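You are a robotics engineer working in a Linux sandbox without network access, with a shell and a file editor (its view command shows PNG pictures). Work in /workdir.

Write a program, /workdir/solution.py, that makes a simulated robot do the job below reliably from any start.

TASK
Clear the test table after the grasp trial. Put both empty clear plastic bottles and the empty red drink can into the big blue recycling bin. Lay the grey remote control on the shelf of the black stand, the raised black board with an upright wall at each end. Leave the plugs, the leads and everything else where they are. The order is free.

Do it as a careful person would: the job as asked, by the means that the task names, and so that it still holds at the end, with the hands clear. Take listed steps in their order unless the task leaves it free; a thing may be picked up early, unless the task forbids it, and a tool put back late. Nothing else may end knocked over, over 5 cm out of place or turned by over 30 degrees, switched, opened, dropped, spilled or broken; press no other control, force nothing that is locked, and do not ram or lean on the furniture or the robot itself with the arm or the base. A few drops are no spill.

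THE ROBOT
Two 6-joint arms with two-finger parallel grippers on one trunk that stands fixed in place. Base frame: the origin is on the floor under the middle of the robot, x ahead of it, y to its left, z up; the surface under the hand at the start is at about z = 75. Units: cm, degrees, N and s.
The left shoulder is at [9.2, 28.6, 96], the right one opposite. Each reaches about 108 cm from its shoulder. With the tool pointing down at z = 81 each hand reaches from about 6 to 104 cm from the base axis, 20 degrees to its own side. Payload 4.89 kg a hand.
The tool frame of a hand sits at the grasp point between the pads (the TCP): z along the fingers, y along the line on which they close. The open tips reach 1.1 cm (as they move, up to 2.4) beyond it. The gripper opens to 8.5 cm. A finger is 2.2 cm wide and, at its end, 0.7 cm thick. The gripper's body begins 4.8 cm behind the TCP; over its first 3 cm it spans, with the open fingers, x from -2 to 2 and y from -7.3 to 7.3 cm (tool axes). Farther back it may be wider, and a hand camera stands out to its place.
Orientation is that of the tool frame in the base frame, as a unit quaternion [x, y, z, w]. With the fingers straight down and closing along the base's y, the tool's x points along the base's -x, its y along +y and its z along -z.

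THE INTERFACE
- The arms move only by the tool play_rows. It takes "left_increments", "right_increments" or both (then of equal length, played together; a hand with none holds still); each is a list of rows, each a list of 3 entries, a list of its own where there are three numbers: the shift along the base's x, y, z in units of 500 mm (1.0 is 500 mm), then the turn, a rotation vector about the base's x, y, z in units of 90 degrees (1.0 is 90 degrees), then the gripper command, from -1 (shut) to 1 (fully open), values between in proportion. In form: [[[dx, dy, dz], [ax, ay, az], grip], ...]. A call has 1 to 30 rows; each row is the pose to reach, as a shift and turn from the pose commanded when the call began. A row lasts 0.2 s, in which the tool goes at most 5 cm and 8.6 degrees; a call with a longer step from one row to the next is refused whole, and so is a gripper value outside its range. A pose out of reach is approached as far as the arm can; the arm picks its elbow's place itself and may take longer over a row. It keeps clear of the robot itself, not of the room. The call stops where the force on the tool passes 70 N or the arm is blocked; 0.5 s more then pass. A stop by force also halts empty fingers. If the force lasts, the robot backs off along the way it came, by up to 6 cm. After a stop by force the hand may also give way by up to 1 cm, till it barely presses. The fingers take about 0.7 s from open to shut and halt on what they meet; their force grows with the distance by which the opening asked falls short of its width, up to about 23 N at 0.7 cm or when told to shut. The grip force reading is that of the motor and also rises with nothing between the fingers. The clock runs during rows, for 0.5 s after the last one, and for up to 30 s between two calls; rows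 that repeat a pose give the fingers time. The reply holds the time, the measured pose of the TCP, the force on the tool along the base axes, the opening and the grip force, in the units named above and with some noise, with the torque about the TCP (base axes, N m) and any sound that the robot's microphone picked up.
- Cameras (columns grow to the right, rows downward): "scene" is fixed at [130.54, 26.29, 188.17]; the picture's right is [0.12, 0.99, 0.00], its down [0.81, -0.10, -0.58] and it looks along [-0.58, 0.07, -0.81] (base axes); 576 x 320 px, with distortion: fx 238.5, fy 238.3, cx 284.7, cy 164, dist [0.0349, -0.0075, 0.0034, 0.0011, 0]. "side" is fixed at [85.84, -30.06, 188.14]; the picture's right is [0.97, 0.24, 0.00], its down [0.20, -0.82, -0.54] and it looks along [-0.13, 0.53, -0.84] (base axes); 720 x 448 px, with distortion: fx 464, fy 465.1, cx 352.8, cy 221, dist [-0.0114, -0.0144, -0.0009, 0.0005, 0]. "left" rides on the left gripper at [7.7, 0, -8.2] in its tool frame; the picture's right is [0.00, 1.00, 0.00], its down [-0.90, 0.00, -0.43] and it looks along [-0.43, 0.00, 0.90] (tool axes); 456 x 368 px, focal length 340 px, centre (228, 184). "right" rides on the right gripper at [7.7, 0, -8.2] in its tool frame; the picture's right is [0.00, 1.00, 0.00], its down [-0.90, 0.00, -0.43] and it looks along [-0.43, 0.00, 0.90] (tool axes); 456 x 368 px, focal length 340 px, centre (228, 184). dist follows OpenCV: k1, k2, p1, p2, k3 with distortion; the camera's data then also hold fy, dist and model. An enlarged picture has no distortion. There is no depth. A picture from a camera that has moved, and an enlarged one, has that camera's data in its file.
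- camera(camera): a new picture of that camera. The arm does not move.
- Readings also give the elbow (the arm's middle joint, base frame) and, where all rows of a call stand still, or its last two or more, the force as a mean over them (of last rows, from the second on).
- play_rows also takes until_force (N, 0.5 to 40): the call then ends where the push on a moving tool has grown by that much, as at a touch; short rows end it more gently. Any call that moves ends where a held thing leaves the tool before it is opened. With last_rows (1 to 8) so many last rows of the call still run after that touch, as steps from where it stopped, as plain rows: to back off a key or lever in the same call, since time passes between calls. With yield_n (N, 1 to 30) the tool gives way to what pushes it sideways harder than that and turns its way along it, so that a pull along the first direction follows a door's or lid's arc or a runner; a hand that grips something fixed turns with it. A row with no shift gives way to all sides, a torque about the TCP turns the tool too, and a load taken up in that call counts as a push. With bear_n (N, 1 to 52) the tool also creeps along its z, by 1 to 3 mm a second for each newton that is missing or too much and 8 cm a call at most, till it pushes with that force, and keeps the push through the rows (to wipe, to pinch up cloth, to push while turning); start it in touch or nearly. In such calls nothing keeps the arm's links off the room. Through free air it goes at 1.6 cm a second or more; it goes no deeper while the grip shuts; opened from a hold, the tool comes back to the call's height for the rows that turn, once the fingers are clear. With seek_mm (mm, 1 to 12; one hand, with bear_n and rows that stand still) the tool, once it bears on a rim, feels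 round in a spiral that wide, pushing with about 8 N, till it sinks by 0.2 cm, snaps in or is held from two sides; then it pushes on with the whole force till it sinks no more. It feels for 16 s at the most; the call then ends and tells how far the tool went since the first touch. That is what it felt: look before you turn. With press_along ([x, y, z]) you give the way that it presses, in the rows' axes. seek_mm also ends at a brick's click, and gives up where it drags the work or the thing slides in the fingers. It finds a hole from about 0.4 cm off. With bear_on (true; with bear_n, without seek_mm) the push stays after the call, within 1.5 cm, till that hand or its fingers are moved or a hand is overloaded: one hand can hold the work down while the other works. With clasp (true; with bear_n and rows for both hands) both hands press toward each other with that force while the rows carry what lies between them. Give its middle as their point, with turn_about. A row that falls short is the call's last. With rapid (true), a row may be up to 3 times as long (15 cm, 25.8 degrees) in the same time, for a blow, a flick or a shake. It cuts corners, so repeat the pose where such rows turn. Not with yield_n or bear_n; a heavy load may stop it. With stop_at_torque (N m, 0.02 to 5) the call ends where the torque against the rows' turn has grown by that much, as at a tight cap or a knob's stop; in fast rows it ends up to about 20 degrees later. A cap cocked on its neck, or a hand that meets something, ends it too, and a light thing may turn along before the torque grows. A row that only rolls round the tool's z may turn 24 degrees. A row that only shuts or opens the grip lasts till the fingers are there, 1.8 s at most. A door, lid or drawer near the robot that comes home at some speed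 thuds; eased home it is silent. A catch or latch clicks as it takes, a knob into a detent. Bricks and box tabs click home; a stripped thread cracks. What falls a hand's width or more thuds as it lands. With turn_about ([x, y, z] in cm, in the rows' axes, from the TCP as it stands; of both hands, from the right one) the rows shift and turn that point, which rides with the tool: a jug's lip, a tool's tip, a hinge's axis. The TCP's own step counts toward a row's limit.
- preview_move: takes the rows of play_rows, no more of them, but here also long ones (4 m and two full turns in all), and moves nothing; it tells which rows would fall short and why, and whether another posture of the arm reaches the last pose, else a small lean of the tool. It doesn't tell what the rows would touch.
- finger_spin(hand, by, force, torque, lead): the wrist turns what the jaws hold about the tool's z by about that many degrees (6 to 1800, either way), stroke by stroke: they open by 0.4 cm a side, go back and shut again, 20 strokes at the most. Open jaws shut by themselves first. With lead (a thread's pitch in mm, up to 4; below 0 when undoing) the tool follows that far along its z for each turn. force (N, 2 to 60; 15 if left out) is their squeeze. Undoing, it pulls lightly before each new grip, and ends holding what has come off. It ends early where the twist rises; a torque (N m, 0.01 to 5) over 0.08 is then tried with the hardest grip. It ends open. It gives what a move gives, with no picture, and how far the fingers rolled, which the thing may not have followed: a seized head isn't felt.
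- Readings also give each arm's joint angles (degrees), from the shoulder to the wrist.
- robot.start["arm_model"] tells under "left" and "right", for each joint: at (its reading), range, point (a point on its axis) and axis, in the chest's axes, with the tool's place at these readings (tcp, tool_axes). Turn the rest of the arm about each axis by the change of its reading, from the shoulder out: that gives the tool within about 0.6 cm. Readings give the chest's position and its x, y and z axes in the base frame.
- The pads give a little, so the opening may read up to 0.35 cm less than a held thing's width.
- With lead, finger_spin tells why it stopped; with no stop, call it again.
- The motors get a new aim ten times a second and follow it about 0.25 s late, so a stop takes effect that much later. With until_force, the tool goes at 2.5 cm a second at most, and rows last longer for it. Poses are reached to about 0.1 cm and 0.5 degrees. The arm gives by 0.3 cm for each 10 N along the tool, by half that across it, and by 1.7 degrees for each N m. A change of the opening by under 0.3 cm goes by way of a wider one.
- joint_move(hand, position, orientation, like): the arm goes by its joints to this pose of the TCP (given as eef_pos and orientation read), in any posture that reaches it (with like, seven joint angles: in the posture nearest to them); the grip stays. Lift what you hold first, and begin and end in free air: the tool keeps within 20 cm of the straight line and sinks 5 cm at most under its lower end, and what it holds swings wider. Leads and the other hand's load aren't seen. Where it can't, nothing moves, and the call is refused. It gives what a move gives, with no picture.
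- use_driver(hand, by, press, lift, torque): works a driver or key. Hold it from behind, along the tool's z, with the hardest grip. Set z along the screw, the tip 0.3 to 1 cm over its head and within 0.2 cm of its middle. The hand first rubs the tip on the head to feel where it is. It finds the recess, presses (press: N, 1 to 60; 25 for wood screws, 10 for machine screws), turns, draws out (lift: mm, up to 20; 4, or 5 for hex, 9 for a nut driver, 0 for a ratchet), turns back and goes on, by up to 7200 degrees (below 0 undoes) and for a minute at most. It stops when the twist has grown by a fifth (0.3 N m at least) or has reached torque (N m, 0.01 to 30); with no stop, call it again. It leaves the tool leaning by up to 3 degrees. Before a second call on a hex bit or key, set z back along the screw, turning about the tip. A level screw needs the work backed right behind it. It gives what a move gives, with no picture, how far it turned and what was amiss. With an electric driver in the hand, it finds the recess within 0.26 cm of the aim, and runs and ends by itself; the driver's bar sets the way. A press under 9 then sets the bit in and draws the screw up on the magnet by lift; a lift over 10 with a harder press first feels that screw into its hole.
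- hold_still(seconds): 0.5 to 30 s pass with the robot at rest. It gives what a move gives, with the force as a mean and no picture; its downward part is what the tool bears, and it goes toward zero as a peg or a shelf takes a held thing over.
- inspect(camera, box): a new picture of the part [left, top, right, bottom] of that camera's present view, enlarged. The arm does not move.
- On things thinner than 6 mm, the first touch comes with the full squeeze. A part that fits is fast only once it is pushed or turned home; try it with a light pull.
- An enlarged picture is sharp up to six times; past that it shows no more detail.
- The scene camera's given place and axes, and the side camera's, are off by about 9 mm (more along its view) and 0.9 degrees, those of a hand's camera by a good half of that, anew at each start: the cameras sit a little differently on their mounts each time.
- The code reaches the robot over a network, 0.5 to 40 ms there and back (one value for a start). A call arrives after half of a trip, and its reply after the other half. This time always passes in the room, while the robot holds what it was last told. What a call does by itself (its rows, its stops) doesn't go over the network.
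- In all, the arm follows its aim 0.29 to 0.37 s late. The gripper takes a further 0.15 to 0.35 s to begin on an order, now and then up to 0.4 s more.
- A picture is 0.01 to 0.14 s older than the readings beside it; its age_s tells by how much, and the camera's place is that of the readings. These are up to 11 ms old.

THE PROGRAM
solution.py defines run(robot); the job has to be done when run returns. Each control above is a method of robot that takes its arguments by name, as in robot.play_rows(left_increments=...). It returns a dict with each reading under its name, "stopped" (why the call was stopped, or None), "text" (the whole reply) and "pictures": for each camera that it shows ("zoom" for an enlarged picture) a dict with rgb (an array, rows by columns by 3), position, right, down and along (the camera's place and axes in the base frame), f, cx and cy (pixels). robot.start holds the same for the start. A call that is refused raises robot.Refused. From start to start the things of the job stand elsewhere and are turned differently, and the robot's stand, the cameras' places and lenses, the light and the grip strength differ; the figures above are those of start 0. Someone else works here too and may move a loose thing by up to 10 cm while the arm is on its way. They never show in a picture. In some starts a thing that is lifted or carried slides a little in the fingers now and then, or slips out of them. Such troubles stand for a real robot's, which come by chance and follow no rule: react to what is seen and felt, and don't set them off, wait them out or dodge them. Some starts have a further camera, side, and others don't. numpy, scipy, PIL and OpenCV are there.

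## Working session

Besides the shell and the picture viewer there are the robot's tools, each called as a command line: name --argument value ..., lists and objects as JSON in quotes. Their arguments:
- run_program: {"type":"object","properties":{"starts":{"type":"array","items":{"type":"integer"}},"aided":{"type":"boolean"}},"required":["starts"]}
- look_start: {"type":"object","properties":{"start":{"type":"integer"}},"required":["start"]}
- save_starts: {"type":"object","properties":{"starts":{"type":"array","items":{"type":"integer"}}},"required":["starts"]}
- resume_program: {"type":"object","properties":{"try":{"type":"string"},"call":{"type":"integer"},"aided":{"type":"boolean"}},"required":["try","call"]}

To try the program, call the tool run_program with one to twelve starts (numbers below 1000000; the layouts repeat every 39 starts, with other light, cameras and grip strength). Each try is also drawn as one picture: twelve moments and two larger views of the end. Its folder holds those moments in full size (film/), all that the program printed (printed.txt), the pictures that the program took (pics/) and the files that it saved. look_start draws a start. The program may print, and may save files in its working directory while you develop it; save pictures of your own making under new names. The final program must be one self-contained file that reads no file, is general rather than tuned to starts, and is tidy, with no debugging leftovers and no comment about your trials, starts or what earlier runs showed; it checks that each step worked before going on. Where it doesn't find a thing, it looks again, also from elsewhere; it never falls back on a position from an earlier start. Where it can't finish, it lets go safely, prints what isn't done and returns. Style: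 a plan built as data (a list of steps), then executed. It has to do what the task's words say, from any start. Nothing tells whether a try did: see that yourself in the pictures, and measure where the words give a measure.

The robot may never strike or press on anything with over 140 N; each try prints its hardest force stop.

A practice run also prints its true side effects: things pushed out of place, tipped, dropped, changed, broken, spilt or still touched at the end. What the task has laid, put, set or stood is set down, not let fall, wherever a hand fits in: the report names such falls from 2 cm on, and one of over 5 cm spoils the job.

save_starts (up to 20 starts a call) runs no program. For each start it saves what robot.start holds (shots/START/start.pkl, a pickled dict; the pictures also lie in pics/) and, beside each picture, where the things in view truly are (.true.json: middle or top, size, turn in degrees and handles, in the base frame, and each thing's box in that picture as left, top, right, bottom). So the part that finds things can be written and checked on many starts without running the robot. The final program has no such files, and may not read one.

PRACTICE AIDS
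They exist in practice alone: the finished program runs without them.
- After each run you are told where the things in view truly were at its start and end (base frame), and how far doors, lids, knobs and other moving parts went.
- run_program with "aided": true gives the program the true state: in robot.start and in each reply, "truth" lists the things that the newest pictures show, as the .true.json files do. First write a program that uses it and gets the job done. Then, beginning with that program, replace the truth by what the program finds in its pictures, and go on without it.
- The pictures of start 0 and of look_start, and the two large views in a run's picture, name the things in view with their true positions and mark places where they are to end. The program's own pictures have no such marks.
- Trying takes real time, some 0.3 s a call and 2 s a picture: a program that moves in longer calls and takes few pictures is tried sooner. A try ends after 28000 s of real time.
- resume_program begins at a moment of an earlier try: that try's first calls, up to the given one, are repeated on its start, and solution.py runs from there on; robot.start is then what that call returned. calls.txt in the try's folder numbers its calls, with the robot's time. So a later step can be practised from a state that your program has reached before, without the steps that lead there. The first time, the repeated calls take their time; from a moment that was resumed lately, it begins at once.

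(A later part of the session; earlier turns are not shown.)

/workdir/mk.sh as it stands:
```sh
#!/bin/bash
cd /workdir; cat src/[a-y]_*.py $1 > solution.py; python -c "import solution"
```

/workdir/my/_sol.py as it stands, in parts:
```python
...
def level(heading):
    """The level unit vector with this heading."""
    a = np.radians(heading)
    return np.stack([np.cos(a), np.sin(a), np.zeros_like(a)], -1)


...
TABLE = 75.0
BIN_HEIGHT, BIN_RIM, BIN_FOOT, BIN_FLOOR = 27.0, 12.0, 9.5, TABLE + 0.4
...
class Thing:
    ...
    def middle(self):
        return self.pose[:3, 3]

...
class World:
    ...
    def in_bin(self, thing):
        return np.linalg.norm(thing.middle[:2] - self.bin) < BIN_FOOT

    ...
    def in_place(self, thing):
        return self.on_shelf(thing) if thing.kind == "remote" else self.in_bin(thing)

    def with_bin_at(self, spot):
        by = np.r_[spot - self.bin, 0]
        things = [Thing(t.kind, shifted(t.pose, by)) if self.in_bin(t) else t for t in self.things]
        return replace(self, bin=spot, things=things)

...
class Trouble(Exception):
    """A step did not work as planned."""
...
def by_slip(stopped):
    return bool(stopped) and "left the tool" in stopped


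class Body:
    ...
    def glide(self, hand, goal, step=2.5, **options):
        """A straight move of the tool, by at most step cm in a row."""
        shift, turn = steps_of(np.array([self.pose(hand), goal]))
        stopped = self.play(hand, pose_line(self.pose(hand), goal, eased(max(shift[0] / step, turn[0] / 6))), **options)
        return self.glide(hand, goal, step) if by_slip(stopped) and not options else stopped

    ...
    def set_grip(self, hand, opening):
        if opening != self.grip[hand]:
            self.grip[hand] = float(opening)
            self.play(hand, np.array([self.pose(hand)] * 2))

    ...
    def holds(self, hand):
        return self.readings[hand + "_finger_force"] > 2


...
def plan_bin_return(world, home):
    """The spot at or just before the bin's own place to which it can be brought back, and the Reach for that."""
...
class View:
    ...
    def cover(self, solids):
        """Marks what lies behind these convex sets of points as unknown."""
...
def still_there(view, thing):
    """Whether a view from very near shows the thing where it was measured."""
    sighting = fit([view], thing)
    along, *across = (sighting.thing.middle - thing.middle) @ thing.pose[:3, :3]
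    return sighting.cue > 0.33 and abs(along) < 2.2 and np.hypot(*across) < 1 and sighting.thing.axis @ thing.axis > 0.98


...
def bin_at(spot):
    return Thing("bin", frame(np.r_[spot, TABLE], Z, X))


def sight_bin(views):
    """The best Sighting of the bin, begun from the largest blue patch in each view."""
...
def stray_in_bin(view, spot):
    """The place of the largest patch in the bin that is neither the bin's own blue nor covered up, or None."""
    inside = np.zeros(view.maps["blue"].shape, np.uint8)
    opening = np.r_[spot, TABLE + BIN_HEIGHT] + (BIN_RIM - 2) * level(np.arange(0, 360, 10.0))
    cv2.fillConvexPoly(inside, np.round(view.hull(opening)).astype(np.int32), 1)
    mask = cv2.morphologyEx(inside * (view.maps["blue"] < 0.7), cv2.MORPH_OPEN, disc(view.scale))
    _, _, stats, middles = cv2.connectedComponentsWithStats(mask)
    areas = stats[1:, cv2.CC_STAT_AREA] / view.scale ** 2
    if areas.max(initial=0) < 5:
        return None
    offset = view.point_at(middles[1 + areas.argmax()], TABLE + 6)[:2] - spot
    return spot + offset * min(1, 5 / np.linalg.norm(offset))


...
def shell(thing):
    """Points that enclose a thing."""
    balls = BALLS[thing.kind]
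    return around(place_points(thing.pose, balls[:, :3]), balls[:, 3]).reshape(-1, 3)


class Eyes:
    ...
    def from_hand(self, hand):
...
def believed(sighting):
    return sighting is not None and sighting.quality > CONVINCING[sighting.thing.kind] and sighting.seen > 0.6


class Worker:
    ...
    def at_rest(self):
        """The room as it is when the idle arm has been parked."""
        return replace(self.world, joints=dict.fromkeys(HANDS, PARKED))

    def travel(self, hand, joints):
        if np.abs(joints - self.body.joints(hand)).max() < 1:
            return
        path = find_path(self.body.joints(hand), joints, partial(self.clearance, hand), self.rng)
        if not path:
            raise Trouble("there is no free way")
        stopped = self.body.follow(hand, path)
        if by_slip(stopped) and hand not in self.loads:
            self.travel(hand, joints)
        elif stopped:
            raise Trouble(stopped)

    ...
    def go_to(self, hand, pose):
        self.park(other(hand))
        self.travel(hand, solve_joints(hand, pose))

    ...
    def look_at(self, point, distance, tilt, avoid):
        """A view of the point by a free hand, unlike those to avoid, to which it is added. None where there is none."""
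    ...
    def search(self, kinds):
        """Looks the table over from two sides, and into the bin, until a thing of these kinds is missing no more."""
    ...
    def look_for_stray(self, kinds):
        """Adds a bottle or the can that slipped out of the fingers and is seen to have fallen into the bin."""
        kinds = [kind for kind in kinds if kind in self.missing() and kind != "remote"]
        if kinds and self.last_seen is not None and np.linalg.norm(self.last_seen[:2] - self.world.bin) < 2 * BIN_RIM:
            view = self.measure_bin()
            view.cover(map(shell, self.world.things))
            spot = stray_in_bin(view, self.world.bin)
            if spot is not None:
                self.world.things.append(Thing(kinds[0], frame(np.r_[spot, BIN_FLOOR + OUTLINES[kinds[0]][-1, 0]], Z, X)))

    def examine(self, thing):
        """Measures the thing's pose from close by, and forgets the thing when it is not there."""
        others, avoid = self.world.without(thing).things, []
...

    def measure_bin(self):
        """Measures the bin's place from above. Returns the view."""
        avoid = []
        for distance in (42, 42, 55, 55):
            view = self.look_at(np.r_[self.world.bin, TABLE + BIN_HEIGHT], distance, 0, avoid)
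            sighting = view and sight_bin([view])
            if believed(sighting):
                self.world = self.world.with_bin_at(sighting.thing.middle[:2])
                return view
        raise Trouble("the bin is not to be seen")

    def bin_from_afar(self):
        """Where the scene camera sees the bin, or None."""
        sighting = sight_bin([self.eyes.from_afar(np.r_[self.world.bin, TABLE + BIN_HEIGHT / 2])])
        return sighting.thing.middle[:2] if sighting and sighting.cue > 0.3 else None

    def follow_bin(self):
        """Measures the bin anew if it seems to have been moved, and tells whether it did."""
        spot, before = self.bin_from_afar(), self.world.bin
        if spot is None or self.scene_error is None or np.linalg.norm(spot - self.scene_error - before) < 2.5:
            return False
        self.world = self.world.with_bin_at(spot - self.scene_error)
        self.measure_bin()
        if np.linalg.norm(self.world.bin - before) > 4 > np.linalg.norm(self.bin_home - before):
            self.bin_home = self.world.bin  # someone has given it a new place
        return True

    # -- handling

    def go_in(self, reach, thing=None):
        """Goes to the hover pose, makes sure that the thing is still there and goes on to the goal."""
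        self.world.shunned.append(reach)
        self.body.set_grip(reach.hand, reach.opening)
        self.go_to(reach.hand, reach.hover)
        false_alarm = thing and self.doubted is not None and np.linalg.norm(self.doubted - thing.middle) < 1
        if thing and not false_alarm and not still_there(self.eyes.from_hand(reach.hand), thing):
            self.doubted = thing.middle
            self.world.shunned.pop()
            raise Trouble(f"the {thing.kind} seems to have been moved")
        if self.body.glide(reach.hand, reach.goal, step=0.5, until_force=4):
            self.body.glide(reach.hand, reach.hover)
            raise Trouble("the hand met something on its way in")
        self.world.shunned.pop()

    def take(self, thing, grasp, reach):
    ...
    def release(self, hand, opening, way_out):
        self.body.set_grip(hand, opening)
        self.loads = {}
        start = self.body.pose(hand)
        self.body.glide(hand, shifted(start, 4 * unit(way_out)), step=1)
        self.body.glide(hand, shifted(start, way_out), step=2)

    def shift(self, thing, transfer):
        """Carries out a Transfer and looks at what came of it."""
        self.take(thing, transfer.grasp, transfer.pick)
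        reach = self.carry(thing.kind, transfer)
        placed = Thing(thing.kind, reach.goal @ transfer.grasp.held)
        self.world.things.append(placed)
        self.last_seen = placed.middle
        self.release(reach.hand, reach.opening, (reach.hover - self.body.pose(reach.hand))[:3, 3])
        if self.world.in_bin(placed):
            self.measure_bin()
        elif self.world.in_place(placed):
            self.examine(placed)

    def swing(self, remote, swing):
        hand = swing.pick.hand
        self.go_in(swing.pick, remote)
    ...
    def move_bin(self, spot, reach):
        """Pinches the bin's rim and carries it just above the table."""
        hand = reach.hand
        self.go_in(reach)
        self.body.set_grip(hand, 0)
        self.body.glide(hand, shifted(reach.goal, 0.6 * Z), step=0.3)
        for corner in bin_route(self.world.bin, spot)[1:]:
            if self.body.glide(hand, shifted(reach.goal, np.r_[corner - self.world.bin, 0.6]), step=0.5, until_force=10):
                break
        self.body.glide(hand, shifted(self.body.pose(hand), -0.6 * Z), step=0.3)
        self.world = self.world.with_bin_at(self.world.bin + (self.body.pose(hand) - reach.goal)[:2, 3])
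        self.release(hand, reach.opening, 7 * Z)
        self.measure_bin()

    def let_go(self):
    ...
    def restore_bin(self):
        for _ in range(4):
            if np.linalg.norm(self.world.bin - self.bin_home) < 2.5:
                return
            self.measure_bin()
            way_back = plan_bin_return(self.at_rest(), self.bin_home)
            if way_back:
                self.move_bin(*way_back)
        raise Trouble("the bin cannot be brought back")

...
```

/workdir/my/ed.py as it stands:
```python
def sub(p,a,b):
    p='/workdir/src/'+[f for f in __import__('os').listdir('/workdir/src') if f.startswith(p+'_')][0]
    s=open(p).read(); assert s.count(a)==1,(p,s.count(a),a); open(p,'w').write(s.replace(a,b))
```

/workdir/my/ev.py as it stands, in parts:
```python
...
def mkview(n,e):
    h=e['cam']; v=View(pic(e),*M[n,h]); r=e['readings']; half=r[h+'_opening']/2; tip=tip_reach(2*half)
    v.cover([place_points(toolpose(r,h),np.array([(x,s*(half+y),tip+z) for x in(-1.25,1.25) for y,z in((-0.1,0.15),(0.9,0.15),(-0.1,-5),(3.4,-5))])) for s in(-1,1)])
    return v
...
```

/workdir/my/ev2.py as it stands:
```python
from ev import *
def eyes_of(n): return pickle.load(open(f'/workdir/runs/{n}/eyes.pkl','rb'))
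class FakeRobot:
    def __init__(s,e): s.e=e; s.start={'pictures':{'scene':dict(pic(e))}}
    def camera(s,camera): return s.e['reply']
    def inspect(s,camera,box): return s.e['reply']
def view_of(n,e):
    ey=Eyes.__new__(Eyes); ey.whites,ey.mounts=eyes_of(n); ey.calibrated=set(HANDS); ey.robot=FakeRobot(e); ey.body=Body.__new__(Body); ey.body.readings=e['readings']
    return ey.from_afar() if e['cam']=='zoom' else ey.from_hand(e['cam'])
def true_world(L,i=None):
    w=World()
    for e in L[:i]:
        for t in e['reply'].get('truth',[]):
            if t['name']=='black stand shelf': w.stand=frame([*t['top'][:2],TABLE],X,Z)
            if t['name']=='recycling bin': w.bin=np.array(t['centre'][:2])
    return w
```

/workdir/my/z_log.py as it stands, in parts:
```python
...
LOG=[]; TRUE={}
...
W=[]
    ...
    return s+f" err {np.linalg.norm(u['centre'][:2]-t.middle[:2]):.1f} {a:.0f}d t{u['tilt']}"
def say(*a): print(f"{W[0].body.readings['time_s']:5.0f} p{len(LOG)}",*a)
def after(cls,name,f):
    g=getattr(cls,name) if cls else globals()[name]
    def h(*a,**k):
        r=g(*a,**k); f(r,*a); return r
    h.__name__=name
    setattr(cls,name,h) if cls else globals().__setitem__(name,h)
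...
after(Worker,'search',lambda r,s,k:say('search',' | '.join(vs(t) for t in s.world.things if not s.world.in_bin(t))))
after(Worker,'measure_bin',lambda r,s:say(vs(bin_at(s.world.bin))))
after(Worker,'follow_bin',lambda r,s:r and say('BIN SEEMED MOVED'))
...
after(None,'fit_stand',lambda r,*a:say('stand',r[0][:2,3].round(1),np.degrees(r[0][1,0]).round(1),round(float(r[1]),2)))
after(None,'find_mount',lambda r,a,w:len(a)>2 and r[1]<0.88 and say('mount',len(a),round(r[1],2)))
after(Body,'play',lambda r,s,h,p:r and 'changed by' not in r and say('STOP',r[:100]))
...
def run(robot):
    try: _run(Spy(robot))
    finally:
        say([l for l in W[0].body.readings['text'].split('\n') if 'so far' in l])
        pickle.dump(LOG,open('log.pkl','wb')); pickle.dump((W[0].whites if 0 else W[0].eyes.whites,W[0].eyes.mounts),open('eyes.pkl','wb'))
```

```bash
cd /workdir/my; python - <<'E'
from ed import sub
sub('f',"areas.max(initial=0) < 5","areas.max(initial=0) < 10")
sub('h',"if by_slip(stopped) and hand not in self.loads:","if by_slip(stopped) and (hand not in self.loads or self.body.holds(hand)):")
sub('h','''        if kinds and self.last_seen is not None and np.linalg.norm(self.last_seen[:2] - self.world.bin) < 2 * BIN_RIM:
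            view = self.measure_bin()
            view.cover(map(shell, self.world.things))
            spot = stray_in_bin(view, self.world.bin)
            if spot is not None:
''','''        if kinds and self.last_seen is not None and np.linalg.norm(self.last_seen[:2] - self.world.bin) < 2 * BIN_RIM:
            spot = self.new_in_bin(self.world.things)
            if spot is not None:
''')
sub('h','''    def measure_bin(self):
        """Measures the bin's place from above. Returns the view."""
        avoid = []
        for distance in (42, 42, 55, 55):
            view = self.look_at(np.r_[self.world.bin, TABLE + BIN_HEIGHT], distance, 0, avoid)
            sighting = view and sight_bin([view])
            if believed(sighting):
                self.world = self.world.with_bin_at(sighting.thing.middle[:2])
                return view
        raise Trouble("the bin is not to be seen")
''','''    def measure_bin(self, guess=None, carried=False):
        """Measures the bin's place from above and returns the view. Where someone else has put it, it belongs."""
        before, avoid = self.world.bin, []
        if guess is not None:
            self.world = self.world.with_bin_at(guess)
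        for distance in (42, 42, 55, 55):
            view = self.look_at(np.r_[self.world.bin, TABLE + BIN_HEIGHT], distance, 0, avoid)
            sighting = view and sight_bin([view])
            if believed(sighting):
                self.world = self.world.with_bin_at(sighting.thing.middle[:2])
                if self.bin_home is not None and not carried and np.linalg.norm(self.world.bin - before) > 3:
                    self.bin_home = self.bin_home + self.world.bin - before
                return view
        self.world = self.world.with_bin_at(before)
        raise Trouble("the bin is not to be seen")

    def new_in_bin(self, known):
        """Where the bin is seen to hold something besides the known things, or None."""
        before, view = self.world.bin, self.measure_bin()
        view.cover(shell(thing) + np.r_[self.world.bin - before, 0] for thing in known)
        return stray_in_bin(view, self.world.bin)
''')
sub('h','''        spot, before = self.bin_from_afar(), self.world.bin
        if spot is None or self.scene_error is None or np.linalg.norm(spot - self.scene_error - before) < 2.5:
            return False
        self.world = self.world.with_bin_at(spot - self.scene_error)
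        self.measure_bin()
        if np.linalg.norm(self.world.bin - before) > 4 > np.linalg.norm(self.bin_home - before):
            self.bin_home = self.world.bin  # someone has given it a new place
        return True
''','''        spot = self.bin_from_afar()
        if spot is None or self.scene_error is None or np.linalg.norm(spot - self.scene_error - self.world.bin) < 2.5:
            return False
        self.measure_bin(guess=spot - self.scene_error)
        return True
''')
sub('h','''    def go_in(self, reach, thing=None):
        """Goes to the hover pose, makes sure that the thing is still there and goes on to the goal."""
        self.world.shunned.append(reach)
        self.body.set_grip(reach.hand, reach.opening)
        self.go_to(reach.hand, reach.hover)
        false_alarm = thing and self.doubted is not None and np.linalg.norm(self.doubted - thing.middle) < 1
        if thing and not false_alarm and not still_there(self.eyes.from_hand(reach.hand), thing):
            self.doubted = thing.middle
            self.world.shunned.pop()
            raise Trouble(f"the {thing.kind} seems to have been moved")
        if self.body.glide(reach.hand, reach.goal, step=0.5, until_force=4):
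            self.body.glide(reach.hand, reach.hover)
            raise Trouble("the hand met something on its way in")
        self.world.shunned.pop()
''','''    def go_in(self, reach, thing):
        """Goes to the hover pose, makes sure that the thing is still there and goes on to the goal."""
        try:
            self.body.set_grip(reach.hand, reach.opening)
            self.go_to(reach.hand, reach.hover)
            false_alarm = self.doubted is not None and np.linalg.norm(self.doubted - thing.middle) < 1
            there = false_alarm or still_there(self.eyes.from_hand(reach.hand), thing)
            if there and self.body.glide(reach.hand, reach.goal, step=0.5, until_force=4):
                self.body.glide(reach.hand, reach.hover)
                raise Trouble("the hand met something on its way in")
        except Trouble:
            self.world.shunned.append(reach)
            raise
        if not there:
            self.doubted = thing.middle
            raise Trouble(f"the {thing.kind} seems to have been moved")
''')
sub('h','''        if self.world.in_bin(placed):
            self.measure_bin()
        elif self.world.in_place(placed):
            self.examine(placed)
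''','''        if self.world.in_bin(placed):
            if self.new_in_bin(self.world.things[:-1]) is None:
                self.world.things.pop()
                raise Trouble(f"the {thing.kind} is not to be seen in the bin")
        elif self.world.in_place(placed):
            self.examine(placed)
''')
sub('h',"        self.go_in(reach)\n","        self.go_in(reach, bin_at(self.world.bin))\n")
sub('h','''        self.release(hand, reach.opening, 7 * Z)
        self.measure_bin()
''','''        self.release(hand, reach.opening, 7 * Z)
        self.measure_bin(carried=True)
''')
sub('h','''            self.measure_bin()
            way_back = plan_bin_return(self.at_rest(), self.bin_home)
            if way_back:
                self.move_bin(*way_back)
''','''            try:
                self.measure_bin()
                way_back = plan_bin_return(self.at_rest(), self.bin_home)
                if way_back:
                    self.move_bin(*way_back)
            except Trouble as trouble:
                print(f"{trouble}; trying again")
''')
sub('h','''        for _ in range(4):
            if np.linalg.norm(self.world.bin - self.bin_home)''','''        for _ in range(6):
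            if np.linalg.norm(self.world.bin - self.bin_home)''')
sub('f','''    return sighting.cue > 0.33 and abs(along)''','''    return sighting.cue > 0.6 * min(sighting.seen, 0.5) and abs(along)''')
s=open('z_log.py').read()
s=s.replace('''def say(*a): print(f"{W[0].body.readings['time_s']:5.0f} p{len(LOG)}",*a)''','''import builtins,re
TRACE=open('trace.txt','w')
def say(*a,loud=False):
    line=' '.join(map(str,(f"{W[0].body.readings['time_s']:.0f} p{len(LOG)}",*a))); TRACE.write(line+'\\n'); TRACE.flush()
    big=[float(x) for x in re.findall(r'err ([\\d.]+)',line)]
    if loud or max(big,default=0)>(2 if 'search' in line else 0.7) or re.search('mount|MOVED|touch [2-9]|touch 1\\.[5-9]|STOP(?!.*left the tool)',line): builtins.print(line[:200])
def print(*a): say(*a,loud=True)''')
s=s.replace("after(Worker,'measure_bin',lambda r,s:say","after(Worker,'measure_bin',lambda r,s,*a:say").replace("len(a)>2 and r[1]<0.88","len(a)>4 and r[1]<0.88")
s=s.replace("say([l for l in W[0].body.readings['text'].split('\\n') if 'so far' in l])","[print(l) for l in W[0].body.readings['text'].split('\\n') if 'hardest' in l]")
open('z_log.py','w').write(s)
E
cat > t25.py <<'E'
from ev2 import *
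for p in sorted(glob.glob('../runs/015_*')):
    n=p.split('/')[-1]; L=log(n); rng=np.random.default_rng(0)
    for i,e in enumerate(L):
        if e['note']!='rim': continue
        b=true_world(L,i+1).bin; v=mkview(n,e)
        print(n,i+1,[still_there(v,bin_at(b+rng.normal(0,.3,2))).item() if 0 else bool(still_there(v,bin_at(b+rng.normal(0,.3,2)))) for _ in range(3)],sum(bool(still_there(v,bin_at(b+rng.uniform(3,9)*level(rng.uniform(0,360))[:2]))) for _ in range(12)))
E
python t25.py; cd ..; ./mk.sh my/z_log.py
```

```text
015_start0 45 [True, True, True] 0
015_start0 63 [True, True, True] 0
015_start15 53 [True, True, True] 0
015_start15 67 [True, True, True] 0
015_start21 53 [True, True, True] 0
015_start21 67 [True, True, True] 0
015_start7 61 [True, True, True] 0
015_start7 75 [True, True, True] 0
015_start9 13 [True, True, True] 0/workdir/solution.py:1752: SyntaxWarning: invalid escape sequence '\.'
  if loud or max(big,default=0)>(2 if 'search' in line else 0.7) or re.search('mount|MOVED|touch [2-9]|touch 1\.[5-9]|STOP(?!.*left the tool)',line): builtins.print(line[:200])
```

run_program --starts '[42,43,44,45,47,49,50,51,52,53,54,55]' --aided true

```text
start 42: the program ran to its end; ended at 510 s after 188 calls; force stops 0; side effects: none; picture: runs/018_start42/film.png
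truly, at the start (base frame, cm): water bottle middle [69.4, -34.9, 78.1], turned -121.0 degrees; recycling bin middle [31.9, 3.8, 88.5], turned 87.0 degrees; water bottle middle [83.1, -19.7, 78.1], turned -21.0 degrees; drink can middle [65.4, 24.2, 81.1], turned 121.0 degrees; remote control middle [101.8, -27.5, 75.9], turned 84.0 degrees; black stand shelf top [96.8, 14.8, 100.6], turned -90.0 degrees
truly, at the end (base frame, cm): water bottle middle [31.8, 8.9, 85.5], turned -108.0 degrees; recycling bin middle [31.9, 3.8, 88.5], turned 87.0 degrees; water bottle middle [35.9, 1.2, 85.5], turned 15.0 degrees; drink can middle [27.8, 1.6, 81.5], turned -29.0 degrees; remote control middle [82.4, 15.5, 101.5], turned 84.0 degrees; black stand shelf top [96.8, 14.8, 100.6], turned -90.0 degrees
truly, parts that move: remote power button slides from 0 (shut) to 1 (open) mm: -0 at the start, -0 to -0 on the way, -0 at the end; remote page three button slides from 0 (shut) to 1 (open) mm: -0 at the start, -0 to -0 on the way, -0 at the end; remote page one button slides from 0 (shut) to 1 (open) mm: -0 at the start, -0 to -0 on the way, -0 at the end; remote page four button slides from 0 (shut) to 1 (open) mm: -0 at the start, -0 to -0 on the way, -0 at the end; remote brighter button slides from 0 (shut) to 1 (open) mm: -0 at the start, -0 to -0 on the way, -0 at the end; remote page two button slides from 0 (shut) to 1 (open) mm: -0 at the start, -0 to -0 on the way, -0 at the end; rail carriage slides from 0 (shut) to 90 (open) mm: 0 at the start, 0 to 0 on the way, 0 at the end; arm supply main switch turns from 0 (shut) to 90 (open) degrees: 0 at the start, 0 to 0 on the way, 0 at the end
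solution.py:1752: SyntaxWarning: invalid escape sequence '\.'
  if loud or max(big,default=0)>(2 if 'search' in line else 0.7) or re.search('mount|MOVED|touch [2-9]|touch 1\.[5-9]|STOP(?!.*left the tool)',line): builtins.print(line[:200])
510 p59 All is done.

start 43: the program ran to its end; ended at 445 s after 163 calls; force stops 0; side effects: none; picture: runs/018_start43/film.png
truly, at the start (base frame, cm): water bottle middle [69.4, -34.9, 78.1], turned -121.0 degrees; recycling bin middle [33.3, -5.3, 88.5], turned -83.0 degrees; water bottle middle [83.1, -19.7, 78.1], turned -21.0 degrees; drink can middle [29.0, 35.4, 81.1], turned -177.0 degrees; remote control middle [98.9, -30.6, 75.9], turned 88.0 degrees; black stand shelf top [96.8, 14.8, 100.6], turned -90.0 degrees
truly, at the end (base frame, cm): water bottle middle [34.7, 0.9, 85.5], turned -138.0 degrees; recycling bin middle [33.3, -5.3, 88.5], turned -83.0 degrees; water bottle middle [37.2, -9.3, 85.5], turned 0.0 degrees; drink can middle [29.1, -6.7, 81.5], turned -102.0 degrees; remote control middle [82.1, 15.0, 101.5], turned 84.0 degrees; black stand shelf top [96.8, 14.8, 100.6], turned -90.0 degrees
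truly, parts that move: turntable run button slides from 0 (shut) to 2 (open) mm: -0 at the start, -0 to -0 on the way, -0 at the end; rail carriage slides from 0 (shut) to 90 (open) mm: 0 at the start, 0 to 0 on the way, 0 at the end; remote brighter button slides from 0 (shut) to 1 (open) mm: -0 at the start, -0 to -0 on the way, -0 at the end; remote power button slides from 0 (shut) to 1 (open) mm: -0 at the start, -0 to -0 on the way, -0 at the end; remote page one button slides from 0 (shut) to 1 (open) mm: -0 at the start, -0 to -0 on the way, -0 at the end; remote page three button slides from 0 (shut) to 1 (open) mm: -0 at the start, -0 to -0 on the way, -0 at the end; remote dimmer button slides from 0 (shut) to 1 (open) mm: -0 at the start, -0 to -0 on the way, -0 at the end; remote page two button slides from 0 (shut) to 1 (open) mm: -0 at the start, -0 to -0 on the way, -0 at the end
solution.py:1752: SyntaxWarning: invalid escape sequence '\.'
  if loud or max(big,default=0)>(2 if 'search' in line else 0.7) or re.search('mount|MOVED|touch [2-9]|touch 1\.[5-9]|STOP(?!.*left the tool)',line): builtins.print(line[:200])
73 p21 the can seems to have been moved; trying again
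285 p38 the bottle seems to have been moved; trying again
445 p49 All is done.

start 44: the program ran to its end; ended at 398 s after 151 calls; force stops 0; side effects: none; picture: runs/018_start44/film.png
truly, at the start (base frame, cm): water bottle middle [69.4, -34.9, 78.1], turned -121.0 degrees; recycling bin middle [32.1, -0.9, 88.5], turned 83.0 degrees; water bottle middle [83.1, -19.7, 78.1], turned -21.0 degrees; drink can middle [56.1, 21.3, 81.1], turned -26.0 degrees; remote control middle [105.4, -31.1, 75.9], turned 73.0 degrees; black stand shelf top [96.8, 14.8, 100.6], turned -90.0 degrees
truly, at the end (base frame, cm): water bottle middle [36.4, 1.9, 85.5], turned 179.0 degrees; recycling bin middle [32.1, -0.9, 88.5], turned 83.0 degrees; water bottle middle [32.6, -6.0, 85.5], turned -15.0 degrees; drink can middle [27.9, 1.6, 81.5], turned 156.0 degrees; remote control middle [82.3, 12.1, 101.5], turned 60.0 degrees; black stand shelf top [96.8, 14.8, 100.6], turned -90.0 degrees
truly, parts that move: rail carriage slides from 0 (shut) to 90 (open) mm: 0 at the start, 0 to 0 on the way, 0 at the end; remote power button slides from 0 (shut) to 1 (open) mm: -0 at the start, -0 to -0 on the way, -0 at the end; remote page one button slides from 0 (shut) to 1 (open) mm: -0 at the start, -0 to -0 on the way, -0 at the end; remote brighter button slides from 0 (shut) to 1 (open) mm: -0 at the start, -0 to -0 on the way, -0 at the end; remote page three button slides from 0 (shut) to 1 (open) mm: -0 at the start, -0 to -0 on the way, -0 at the end; remote page two button slides from 0 (shut) to 1 (open) mm: -0 at the start, -0 to -0 on the way, -0 at the end; remote dimmer button slides from 0 (shut) to 1 (open) mm: -0 at the start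, -0 to -0 on the way, -0 at the end; remote page four button slides from 0 (shut) to 1 (open) mm: -0 at the start, -0 to -0 on the way, -0 at the end
solution.py:1752: SyntaxWarning: invalid escape sequence '\.'
  if loud or max(big,default=0)>(2 if 'search' in line else 0.7) or re.search('mount|MOVED|touch [2-9]|touch 1\.[5-9]|STOP(?!.*left the tool)',line): builtins.print(line[:200])
398 p42 All is done.

start 45: the program ran to its end; ended at 714 s after 275 calls; force stops 0; side effects: none; picture: runs/018_start45/film.png
truly, at the start (base frame, cm): water bottle middle [69.4, 5.1, 78.1], turned -121.0 degrees; recycling bin middle [33.1, 28.5, 88.5], turned -16.0 degrees; water bottle middle [83.1, 20.3, 78.1], turned -21.0 degrees; drink can middle [24.4, 56.7, 81.1], turned 138.0 degrees; remote control middle [101.2, 11.7, 75.9], turned 38.0 degrees; black stand shelf top [96.8, 54.8, 100.6], turned -90.0 degrees
truly, at the end (base frame, cm): water bottle middle [37.3, 26.1, 85.5], turned 135.0 degrees; recycling bin middle [32.8, 28.7, 88.5], turned -11.0 degrees; water bottle middle [32.7, 34.0, 85.5], turned 155.0 degrees; drink can middle [28.7, 26.1, 81.5], turned -140.0 degrees; remote control middle [87.4, 54.8, 101.5], turned -72.0 degrees; black stand shelf top [96.8, 54.8, 100.6], turned -90.0 degrees
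truly, parts that move: remote page three button slides from 0 (shut) to 1 (open) mm: -0 at the start, -0 to -0 on the way, -0 at the end; rail carriage slides from 0 (shut) to 90 (open) mm: 0 at the start, 0 to 0 on the way, 0 at the end; remote page one button slides from 0 (shut) to 1 (open) mm: -0 at the start, -0 to -0 on the way, -0 at the end; remote power button slides from 0 (shut) to 1 (open) mm: -0 at the start, -0 to -0 on the way, -0 at the end; remote brighter button slides from 0 (shut) to 1 (open) mm: -0 at the start, -0 to -0 on the way, -0 at the end; remote page two button slides from 0 (shut) to 1 (open) mm: -0 at the start, -0 to -0 on the way, -0 at the end; arm supply main switch turns from 0 (shut) to 90 (open) degrees: 0 at the start, 0 to 0 on the way, 0 at the end; arm supply start button slides from 0 (shut) to 2 (open) mm: -0 at the start, -0 to -0 on the way, -0 at the end
solution.py:1752: SyntaxWarning: invalid escape sequence '\.'
  if loud or max(big,default=0)>(2 if 'search' in line else 0.7) or re.search('mount|MOVED|touch [2-9]|touch 1\.[5-9]|STOP(?!.*left the tool)',line): builtins.print(line[:200])
211 p30 the bottle slipped out of the fingers; trying again
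238 p33 the hand met something on its way in; trying again
426 p48 the bottle slipped out of the fingers; trying again
714 p70 All is done.

start 47: the program ran to its end; ended at 407 s after 152 calls; force stops 0; side effects: none; picture: runs/018_start47/film.png
truly, at the start (base frame, cm): water bottle middle [69.4, -34.9, 78.1], turned -121.0 degrees; recycling bin middle [30.5, -4.0, 88.5], turned -170.0 degrees; water bottle middle [83.1, -19.7, 78.1], turned -21.0 degrees; drink can middle [34.7, 35.2, 81.1], turned -35.0 degrees; remote control middle [103.2, -26.7, 75.9], turned -117.0 degrees; black stand shelf top [96.8, 14.8, 100.6], turned -90.0 degrees
truly, at the end (base frame, cm): water bottle middle [34.9, -1.6, 85.5], turned 147.0 degrees; recycling bin middle [30.5, -4.0, 88.5], turned -170.0 degrees; water bottle middle [30.5, -9.1, 85.5], turned -30.0 degrees; drink can middle [26.6, -1.5, 81.5], turned -19.0 degrees; remote control middle [82.3, 15.1, 101.5], turned -97.0 degrees; black stand shelf top [96.8, 14.8, 100.6], turned -90.0 degrees
truly, parts that move: turntable run button slides from 0 (shut) to 2 (open) mm: -0 at the start, -0 to -0 on the way, -0 at the end; rail carriage slides from 0 (shut) to 90 (open) mm: 0 at the start, 0 to 0 on the way, 0 at the end; remote power button slides from 0 (shut) to 1 (open) mm: -0 at the start, -0 to -0 on the way, -0 at the end; remote dimmer button slides from 0 (shut) to 1 (open) mm: -0 at the start, -0 to -0 on the way, -0 at the end; remote page two button slides from 0 (shut) to 1 (open) mm: -0 at the start, -0 to -0 on the way, -0 at the end; remote page four button slides from 0 (shut) to 1 (open) mm: -0 at the start, -0 to -0 on the way, -0 at the end; remote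 brighter button slides from 0 (shut) to 1 (open) mm: -0 at the start, -0 to -0 on the way, -0 at the end; remote page one button slides from 0 (shut) to 1 (open) mm: -0 at the start, -0 to -0 on the way, -0 at the end
solution.py:1752: SyntaxWarning: invalid escape sequence '\.'
  if loud or max(big,default=0)>(2 if 'search' in line else 0.7) or re.search('mount|MOVED|touch [2-9]|touch 1\.[5-9]|STOP(?!.*left the tool)',line): builtins.print(line[:200])
407 p43 All is done.

start 49: the program ran to its end; ended at 395 s after 147 calls; force stops 0; side effects: none; picture: runs/018_start49/film.png
truly, at the start (base frame, cm): water bottle middle [69.4, -39.9, 78.1], turned -121.0 degrees; recycling bin middle [33.9, -8.5, 88.5], turned -1.0 degrees; water bottle middle [83.1, -24.7, 78.1], turned -21.0 degrees; drink can middle [61.6, 32.3, 81.1], turned -125.0 degrees; remote control middle [102.2, -37.8, 75.9], turned 127.0 degrees; black stand shelf top [96.8, 9.8, 100.6], turned -90.0 degrees
truly, at the end (base frame, cm): water bottle middle [37.6, -12.1, 85.5], turned 30.0 degrees; recycling bin middle [33.9, -8.5, 88.5], turned -1.0 degrees; water bottle middle [35.2, -3.6, 85.5], turned 120.0 degrees; drink can middle [29.0, -9.8, 81.5], turned 69.0 degrees; remote control middle [82.3, 9.7, 101.5], turned -108.0 degrees; black stand shelf top [96.8, 9.8, 100.6], turned -90.0 degrees
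truly, parts that move: turntable run button slides from 0 (shut) to 2 (open) mm: -0 at the start, -0 to -0 on the way, -0 at the end; turntable platter turns from 0 (shut) to 360 (open) degrees: 0 at the start, 0 to 0 on the way, 0 at the end; rail carriage slides from 0 (shut) to 90 (open) mm: 0 at the start, 0 to 0 on the way, 0 at the end; remote power button slides from 0 (shut) to 1 (open) mm: -0 at the start, -0 to -0 on the way, -0 at the end; remote brighter button slides from 0 (shut) to 1 (open) mm: -0 at the start, -0 to -0 on the way, -0 at the end; remote dimmer button slides from 0 (shut) to 1 (open) mm: -0 at the start, -0 to -0 on the way, -0 at the end; remote page one button slides from 0 (shut) to 1 (open) mm: -0 at the start, -0 to -0 on the way, -0 at the end; remote page two button slides from 0 (shut) to 1 (open) mm: -0 at the start, -0 to -0 on the way, -0 at the end
solution.py:1752: SyntaxWarning: invalid escape sequence '\.'
  if loud or max(big,default=0)>(2 if 'search' in line else 0.7) or re.search('mount|MOVED|touch [2-9]|touch 1\.[5-9]|STOP(?!.*left the tool)',line): builtins.print(line[:200])
395 p43 All is done.

start 50: the program ran to its end; ended at 483 s after 189 calls; force stops 0; side effects: none; picture: runs/018_start50/film.png
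truly, at the start (base frame, cm): water bottle middle [69.4, -39.9, 78.1], turned -121.0 degrees; recycling bin middle [30.9, -15.2, 88.5], turned -87.0 degrees; water bottle middle [83.1, -24.7, 78.1], turned -21.0 degrees; drink can middle [34.5, 19.7, 81.1], turned 99.0 degrees; remote control middle [98.0, -34.8, 75.9], turned -111.0 degrees; black stand shelf top [96.8, 9.8, 100.6], turned -90.0 degrees
truly, at the end (base frame, cm): water bottle middle [37.6, -18.9, 85.5], turned 93.0 degrees; recycling bin middle [32.4, -15.3, 88.5], turned -79.0 degrees; water bottle middle [33.7, -10.9, 85.5], turned 139.0 degrees; drink can middle [30.2, -18.2, 81.5], turned -30.0 degrees; remote control middle [82.6, 10.1, 101.5], turned -108.0 degrees; black stand shelf top [96.8, 9.8, 100.6], turned -90.0 degrees
truly, parts that move: rail carriage slides from 0 (shut) to 90 (open) mm: 0 at the start, 0 to 0 on the way, 0 at the end; remote page four button slides from 0 (shut) to 1 (open) mm: -0 at the start, -0 to -0 on the way, -0 at the end; remote page two button slides from 0 (shut) to 1 (open) mm: -0 at the start, -0 to -0 on the way, -0 at the end; remote dimmer button slides from 0 (shut) to 1 (open) mm: -0 at the start, -0 to -0 on the way, -0 at the end; remote power button slides from 0 (shut) to 1 (open) mm: -0 at the start, -0 to -0 on the way, -0 at the end; remote page one button slides from 0 (shut) to 1 (open) mm: -0 at the start, -0 to -0 on the way, -0 at the end; remote page three button slides from 0 (shut) to 1 (open) mm: -0 at the start, -0 to -0 on the way, -0 at the end; remote brighter button slides from 0 (shut) to 1 (open) mm: -0 at the start, -0 to -0 on the way, -0 at the end
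solution.py:1752: SyntaxWarning: invalid escape sequence '\.'
  if loud or max(big,default=0)>(2 if 'search' in line else 0.7) or re.search('mount|MOVED|touch [2-9]|touch 1\.[5-9]|STOP(?!.*left the tool)',line): builtins.print(line[:200])
483 p51 All is done.

start 51: the program ran to its end; ended at 386 s after 152 calls; force stops 0; side effects: none; picture: runs/018_start51/film.png
truly, at the start (base frame, cm): water bottle middle [69.4, -39.9, 78.1], turned -121.0 degrees; recycling bin middle [36.0, -4.7, 88.5], turned -88.0 degrees; water bottle middle [83.1, -24.7, 78.1], turned -21.0 degrees; drink can middle [54.8, 34.7, 81.1], turned -65.0 degrees; remote control middle [107.0, -31.8, 75.9], turned -99.0 degrees; black stand shelf top [96.8, 9.8, 100.6], turned -90.0 degrees
truly, at the end (base frame, cm): water bottle middle [39.9, -8.3, 85.5], turned -15.0 degrees; recycling bin middle [36.0, -4.7, 88.5], turned -88.0 degrees; water bottle middle [37.2, 0.8, 85.5], turned 120.0 degrees; drink can middle [31.2, -6.3, 81.5], turned 128.0 degrees; remote control middle [82.5, 10.0, 101.5], turned -108.0 degrees; black stand shelf top [96.8, 9.8, 100.6], turned -90.0 degrees
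truly, parts that move: turntable run button slides from 0 (shut) to 2 (open) mm: -0 at the start, -0 to -0 on the way, -0 at the end; turntable platter turns from 0 (shut) to 360 (open) degrees: 0 at the start, 0 to 0 on the way, 0 at the end; rail carriage slides from 0 (shut) to 90 (open) mm: 0 at the start, 0 to 0 on the way, 0 at the end; remote dimmer button slides from 0 (shut) to 1 (open) mm: -0 at the start, -0 to -0 on the way, -0 at the end; remote page two button slides from 0 (shut) to 1 (open) mm: -0 at the start, -0 to -0 on the way, -0 at the end; remote page four button slides from 0 (shut) to 1 (open) mm: -0 at the start, -0 to -0 on the way, -0 at the end; remote page one button slides from 0 (shut) to 1 (open) mm: -0 at the start, -0 to -0 on the way, -0 at the end; remote brighter button slides from 0 (shut) to 1 (open) mm: -0 at the start, -0 to -0 on the way, -0 at the end
solution.py:1752: SyntaxWarning: invalid escape sequence '\.'
  if loud or max(big,default=0)>(2 if 'search' in line else 0.7) or re.search('mount|MOVED|touch [2-9]|touch 1\.[5-9]|STOP(?!.*left the tool)',line): builtins.print(line[:200])
386 p45 All is done.

start 52: the program ran to its end; ended at 402 s after 145 calls; force stops 0; side effects: none; picture: runs/018_start52/film.png
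truly, at the start (base frame, cm): water bottle middle [69.4, -34.9, 78.1], turned -121.0 degrees; recycling bin middle [31.7, -1.4, 88.5], turned 25.0 degrees; water bottle middle [83.1, -19.7, 78.1], turned -21.0 degrees; drink can middle [65.4, 12.1, 81.1], turned -7.0 degrees; remote control middle [98.3, -29.9, 75.9], turned -93.0 degrees; black stand shelf top [96.8, 14.8, 100.6], turned -90.0 degrees
truly, at the end (base frame, cm): water bottle middle [32.5, 3.4, 85.5], turned -83.0 degrees; recycling bin middle [32.7, -1.9, 88.5], turned 25.0 degrees; water bottle middle [34.4, -6.5, 85.7], turned 99.0 degrees; drink can middle [28.5, -3.9, 81.5], turned -137.0 degrees; remote control middle [82.2, 14.6, 101.5], turned -94.0 degrees; black stand shelf top [96.8, 14.8, 100.6], turned -90.0 degrees
truly, parts that move: rail carriage slides from 0 (shut) to 90 (open) mm: 0 at the start, 0 to 0 on the way, 0 at the end; remote page four button slides from 0 (shut) to 1 (open) mm: -0 at the start, -0 to -0 on the way, -0 at the end; remote page two button slides from 0 (shut) to 1 (open) mm: -0 at the start, -0 to -0 on the way, -0 at the end; remote dimmer button slides from 0 (shut) to 1 (open) mm: -0 at the start, -0 to -0 on the way, -0 at the end; remote page three button slides from 0 (shut) to 1 (open) mm: -0 at the start, -0 to -0 on the way, -0 at the end; remote page one button slides from 0 (shut) to 1 (open) mm: -0 at the start, -0 to -0 on the way, -0 at the end; remote brighter button slides from 0 (shut) to 1 (open) mm: -0 at the start, -0 to -0 on the way, -0 at the end; remote power button slides from 0 (shut) to 1 (open) mm: -0 at the start, -0 to -0 on the way, -0 at the end
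solution.py:1752: SyntaxWarning: invalid escape sequence '\.'
  if loud or max(big,default=0)>(2 if 'search' in line else 0.7) or re.search('mount|MOVED|touch [2-9]|touch 1\.[5-9]|STOP(?!.*left the tool)',line): builtins.print(line[:200])
384 p41 touch 1.6 0.2
386 p41 the remote slipped out of the fingers; trying again
402 p42 All is done.

start 53: the program ran to its end; ended at 423 s after 157 calls; force stops 0; side effects: none; picture: runs/018_start53/film.png
truly, at the start (base frame, cm): water bottle middle [69.4, -34.9, 78.1], turned -121.0 degrees; recycling bin middle [31.1, -4.3, 88.5], turned 88.0 degrees; water bottle middle [83.1, -19.7, 78.1], turned -21.0 degrees; drink can middle [28.4, 25.6, 81.1], turned -6.0 degrees; remote control middle [100.7, -28.5, 75.9], turned -66.0 degrees; black stand shelf top [96.8, 14.8, 100.6], turned -90.0 degrees
truly, at the end (base frame, cm): water bottle middle [32.1, 1.4, 85.5], turned -116.0 degrees; recycling bin middle [31.1, -4.3, 88.5], turned 88.0 degrees; water bottle middle [34.7, -8.4, 85.5], turned 0.0 degrees; drink can middle [26.4, -5.4, 81.5], turned 145.0 degrees; remote control middle [82.0, 12.7, 101.5], turned 60.0 degrees; black stand shelf top [96.8, 14.8, 100.6], turned -90.0 degrees
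truly, parts that move: rail carriage slides from 0 (shut) to 90 (open) mm: 0 at the start, 0 to 0 on the way, 0 at the end; remote page four button slides from 0 (shut) to 1 (open) mm: -0 at the start, -0 to -0 on the way, -0 at the end; remote page two button slides from 0 (shut) to 1 (open) mm: -0 at the start, -0 to -0 on the way, -0 at the end; remote page three button slides from 0 (shut) to 1 (open) mm: -0 at the start, -0 to -0 on the way, -0 at the end; remote page one button slides from 0 (shut) to 1 (open) mm: -0 at the start, -0 to -0 on the way, -0 at the end; remote dimmer button slides from 0 (shut) to 1 (open) mm: -0 at the start, -0 to -0 on the way, -0 at the end; remote brighter button slides from 0 (shut) to 1 (open) mm: -0 at the start, -0 to -0 on the way, -0 at the end; remote power button slides from 0 (shut) to 1 (open) mm: -0 at the start, -0 to -0 on the way, -0 at the end
solution.py:1752: SyntaxWarning: invalid escape sequence '\.'
  if loud or max(big,default=0)>(2 if 'search' in line else 0.7) or re.search('mount|MOVED|touch [2-9]|touch 1\.[5-9]|STOP(?!.*left the tool)',line): builtins.print(line[:200])
75 p23 BIN SEEMED MOVED
423 p47 All is done.

start 54: the program ran to its end; ended at 576 s after 221 calls; force stops 0; side effects: none; picture: runs/018_start54/film.png
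truly, at the start (base frame, cm): water bottle middle [69.4, -34.9, 78.1], turned -121.0 degrees; recycling bin middle [35.2, -25.0, 88.5], turned 166.0 degrees; water bottle middle [83.1, -19.7, 78.1], turned -21.0 degrees; drink can middle [51.5, 22.0, 81.1], turned -102.0 degrees; remote control middle [103.8, -31.5, 75.9], turned -68.0 degrees; black stand shelf top [96.8, 14.8, 100.6], turned -90.0 degrees
truly, at the end (base frame, cm): water bottle middle [37.0, -28.8, 85.5], turned 47.0 degrees; recycling bin middle [34.4, -24.6, 88.5], turned 169.0 degrees; water bottle middle [36.9, -19.9, 85.5], turned 36.0 degrees; drink can middle [29.4, -24.7, 81.5], turned 100.0 degrees; remote control middle [82.4, 14.0, 101.5], turned 84.0 degrees; black stand shelf top [96.8, 14.8, 100.6], turned -90.0 degrees
truly, parts that move: rail carriage slides from 0 (shut) to 90 (open) mm: 0 at the start, 0 to 0 on the way, 0 at the end; arm supply main switch turns from 0 (shut) to 90 (open) degrees: 0 at the start, 0 to 0 on the way, 0 at the end; remote page four button slides from 0 (shut) to 1 (open) mm: -0 at the start, -0 to -0 on the way, -0 at the end; remote page two button slides from 0 (shut) to 1 (open) mm: -0 at the start, -0 to -0 on the way, -0 at the end; remote page three button slides from 0 (shut) to 1 (open) mm: -0 at the start, -0 to -0 on the way, -0 at the end; remote page one button slides from 0 (shut) to 1 (open) mm: -0 at the start, -0 to -0 on the way, -0 at the end; remote power button slides from 0 (shut) to 1 (open) mm: -0 at the start, -0 to -0 on the way, -0 at the end; remote dimmer button slides from 0 (shut) to 1 (open) mm: -0 at the start, -0 to -0 on the way, -0 at the end
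solution.py:1752: SyntaxWarning: invalid escape sequence '\.'
  if loud or max(big,default=0)>(2 if 'search' in line else 0.7) or re.search('mount|MOVED|touch [2-9]|touch 1\.[5-9]|STOP(?!.*left the tool)',line): builtins.print(line[:200])
510 p59 touch 1.7 0.2
511 p59 the remote slipped out of the fingers; trying again
576 p63 All is done.

start 55: the program ran to its end; ended at 593 s after 218 calls; force stops 0; side effects: none; picture: runs/018_start55/film.png
truly, at the start (base frame, cm): water bottle middle [69.4, 5.1, 78.1], turned -121.0 degrees; recycling bin middle [31.4, 30.3, 88.5], turned 86.0 degrees; water bottle middle [83.1, 20.3, 78.1], turned -21.0 degrees; drink can middle [34.8, 59.5, 81.1], turned -146.0 degrees; remote control middle [104.8, 12.4, 75.9], turned 107.0 degrees; black stand shelf top [96.8, 54.8, 100.6], turned -90.0 degrees
truly, at the end (base frame, cm): water bottle middle [31.6, 36.3, 85.5], turned -81.0 degrees; recycling bin middle [31.1, 30.0, 88.5], turned 79.0 degrees; water bottle middle [35.2, 27.6, 85.5], turned 15.0 degrees; drink can middle [26.8, 27.6, 81.5], turned -15.0 degrees; remote control middle [87.1, 54.9, 101.5], turned 132.0 degrees; black stand shelf top [96.8, 54.8, 100.6], turned -90.0 degrees
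truly, parts that move: rail carriage slides from 0 (shut) to 90 (open) mm: 0 at the start, 0 to 0 on the way, 0 at the end; remote brighter button slides from 0 (shut) to 1 (open) mm: -0 at the start, -0 to -0 on the way, -0 at the end; remote power button slides from 0 (shut) to 1 (open) mm: -0 at the start, -0 to -0 on the way, -0 at the end; remote page one button slides from 0 (shut) to 1 (open) mm: -0 at the start, -0 to -0 on the way, -0 at the end; remote page three button slides from 0 (shut) to 1 (open) mm: -0 at the start, -0 to -0 on the way, -0 at the end; remote dimmer button slides from 0 (shut) to 1 (open) mm: -0 at the start, -0 to -0 on the way, -0 at the end; remote page two button slides from 0 (shut) to 1 (open) mm: -0 at the start, -0 to -0 on the way, -0 at the end; remote page four button slides from 0 (shut) to 1 (open) mm: -0 at the start, -0 to -0 on the way, -0 at the end
solution.py:1752: SyntaxWarning: invalid escape sequence '\.'
  if loud or max(big,default=0)>(2 if 'search' in line else 0.7) or re.search('mount|MOVED|touch [2-9]|touch 1\.[5-9]|STOP(?!.*left the tool)',line): builtins.print(line[:200])
593 p55 All is done.
```

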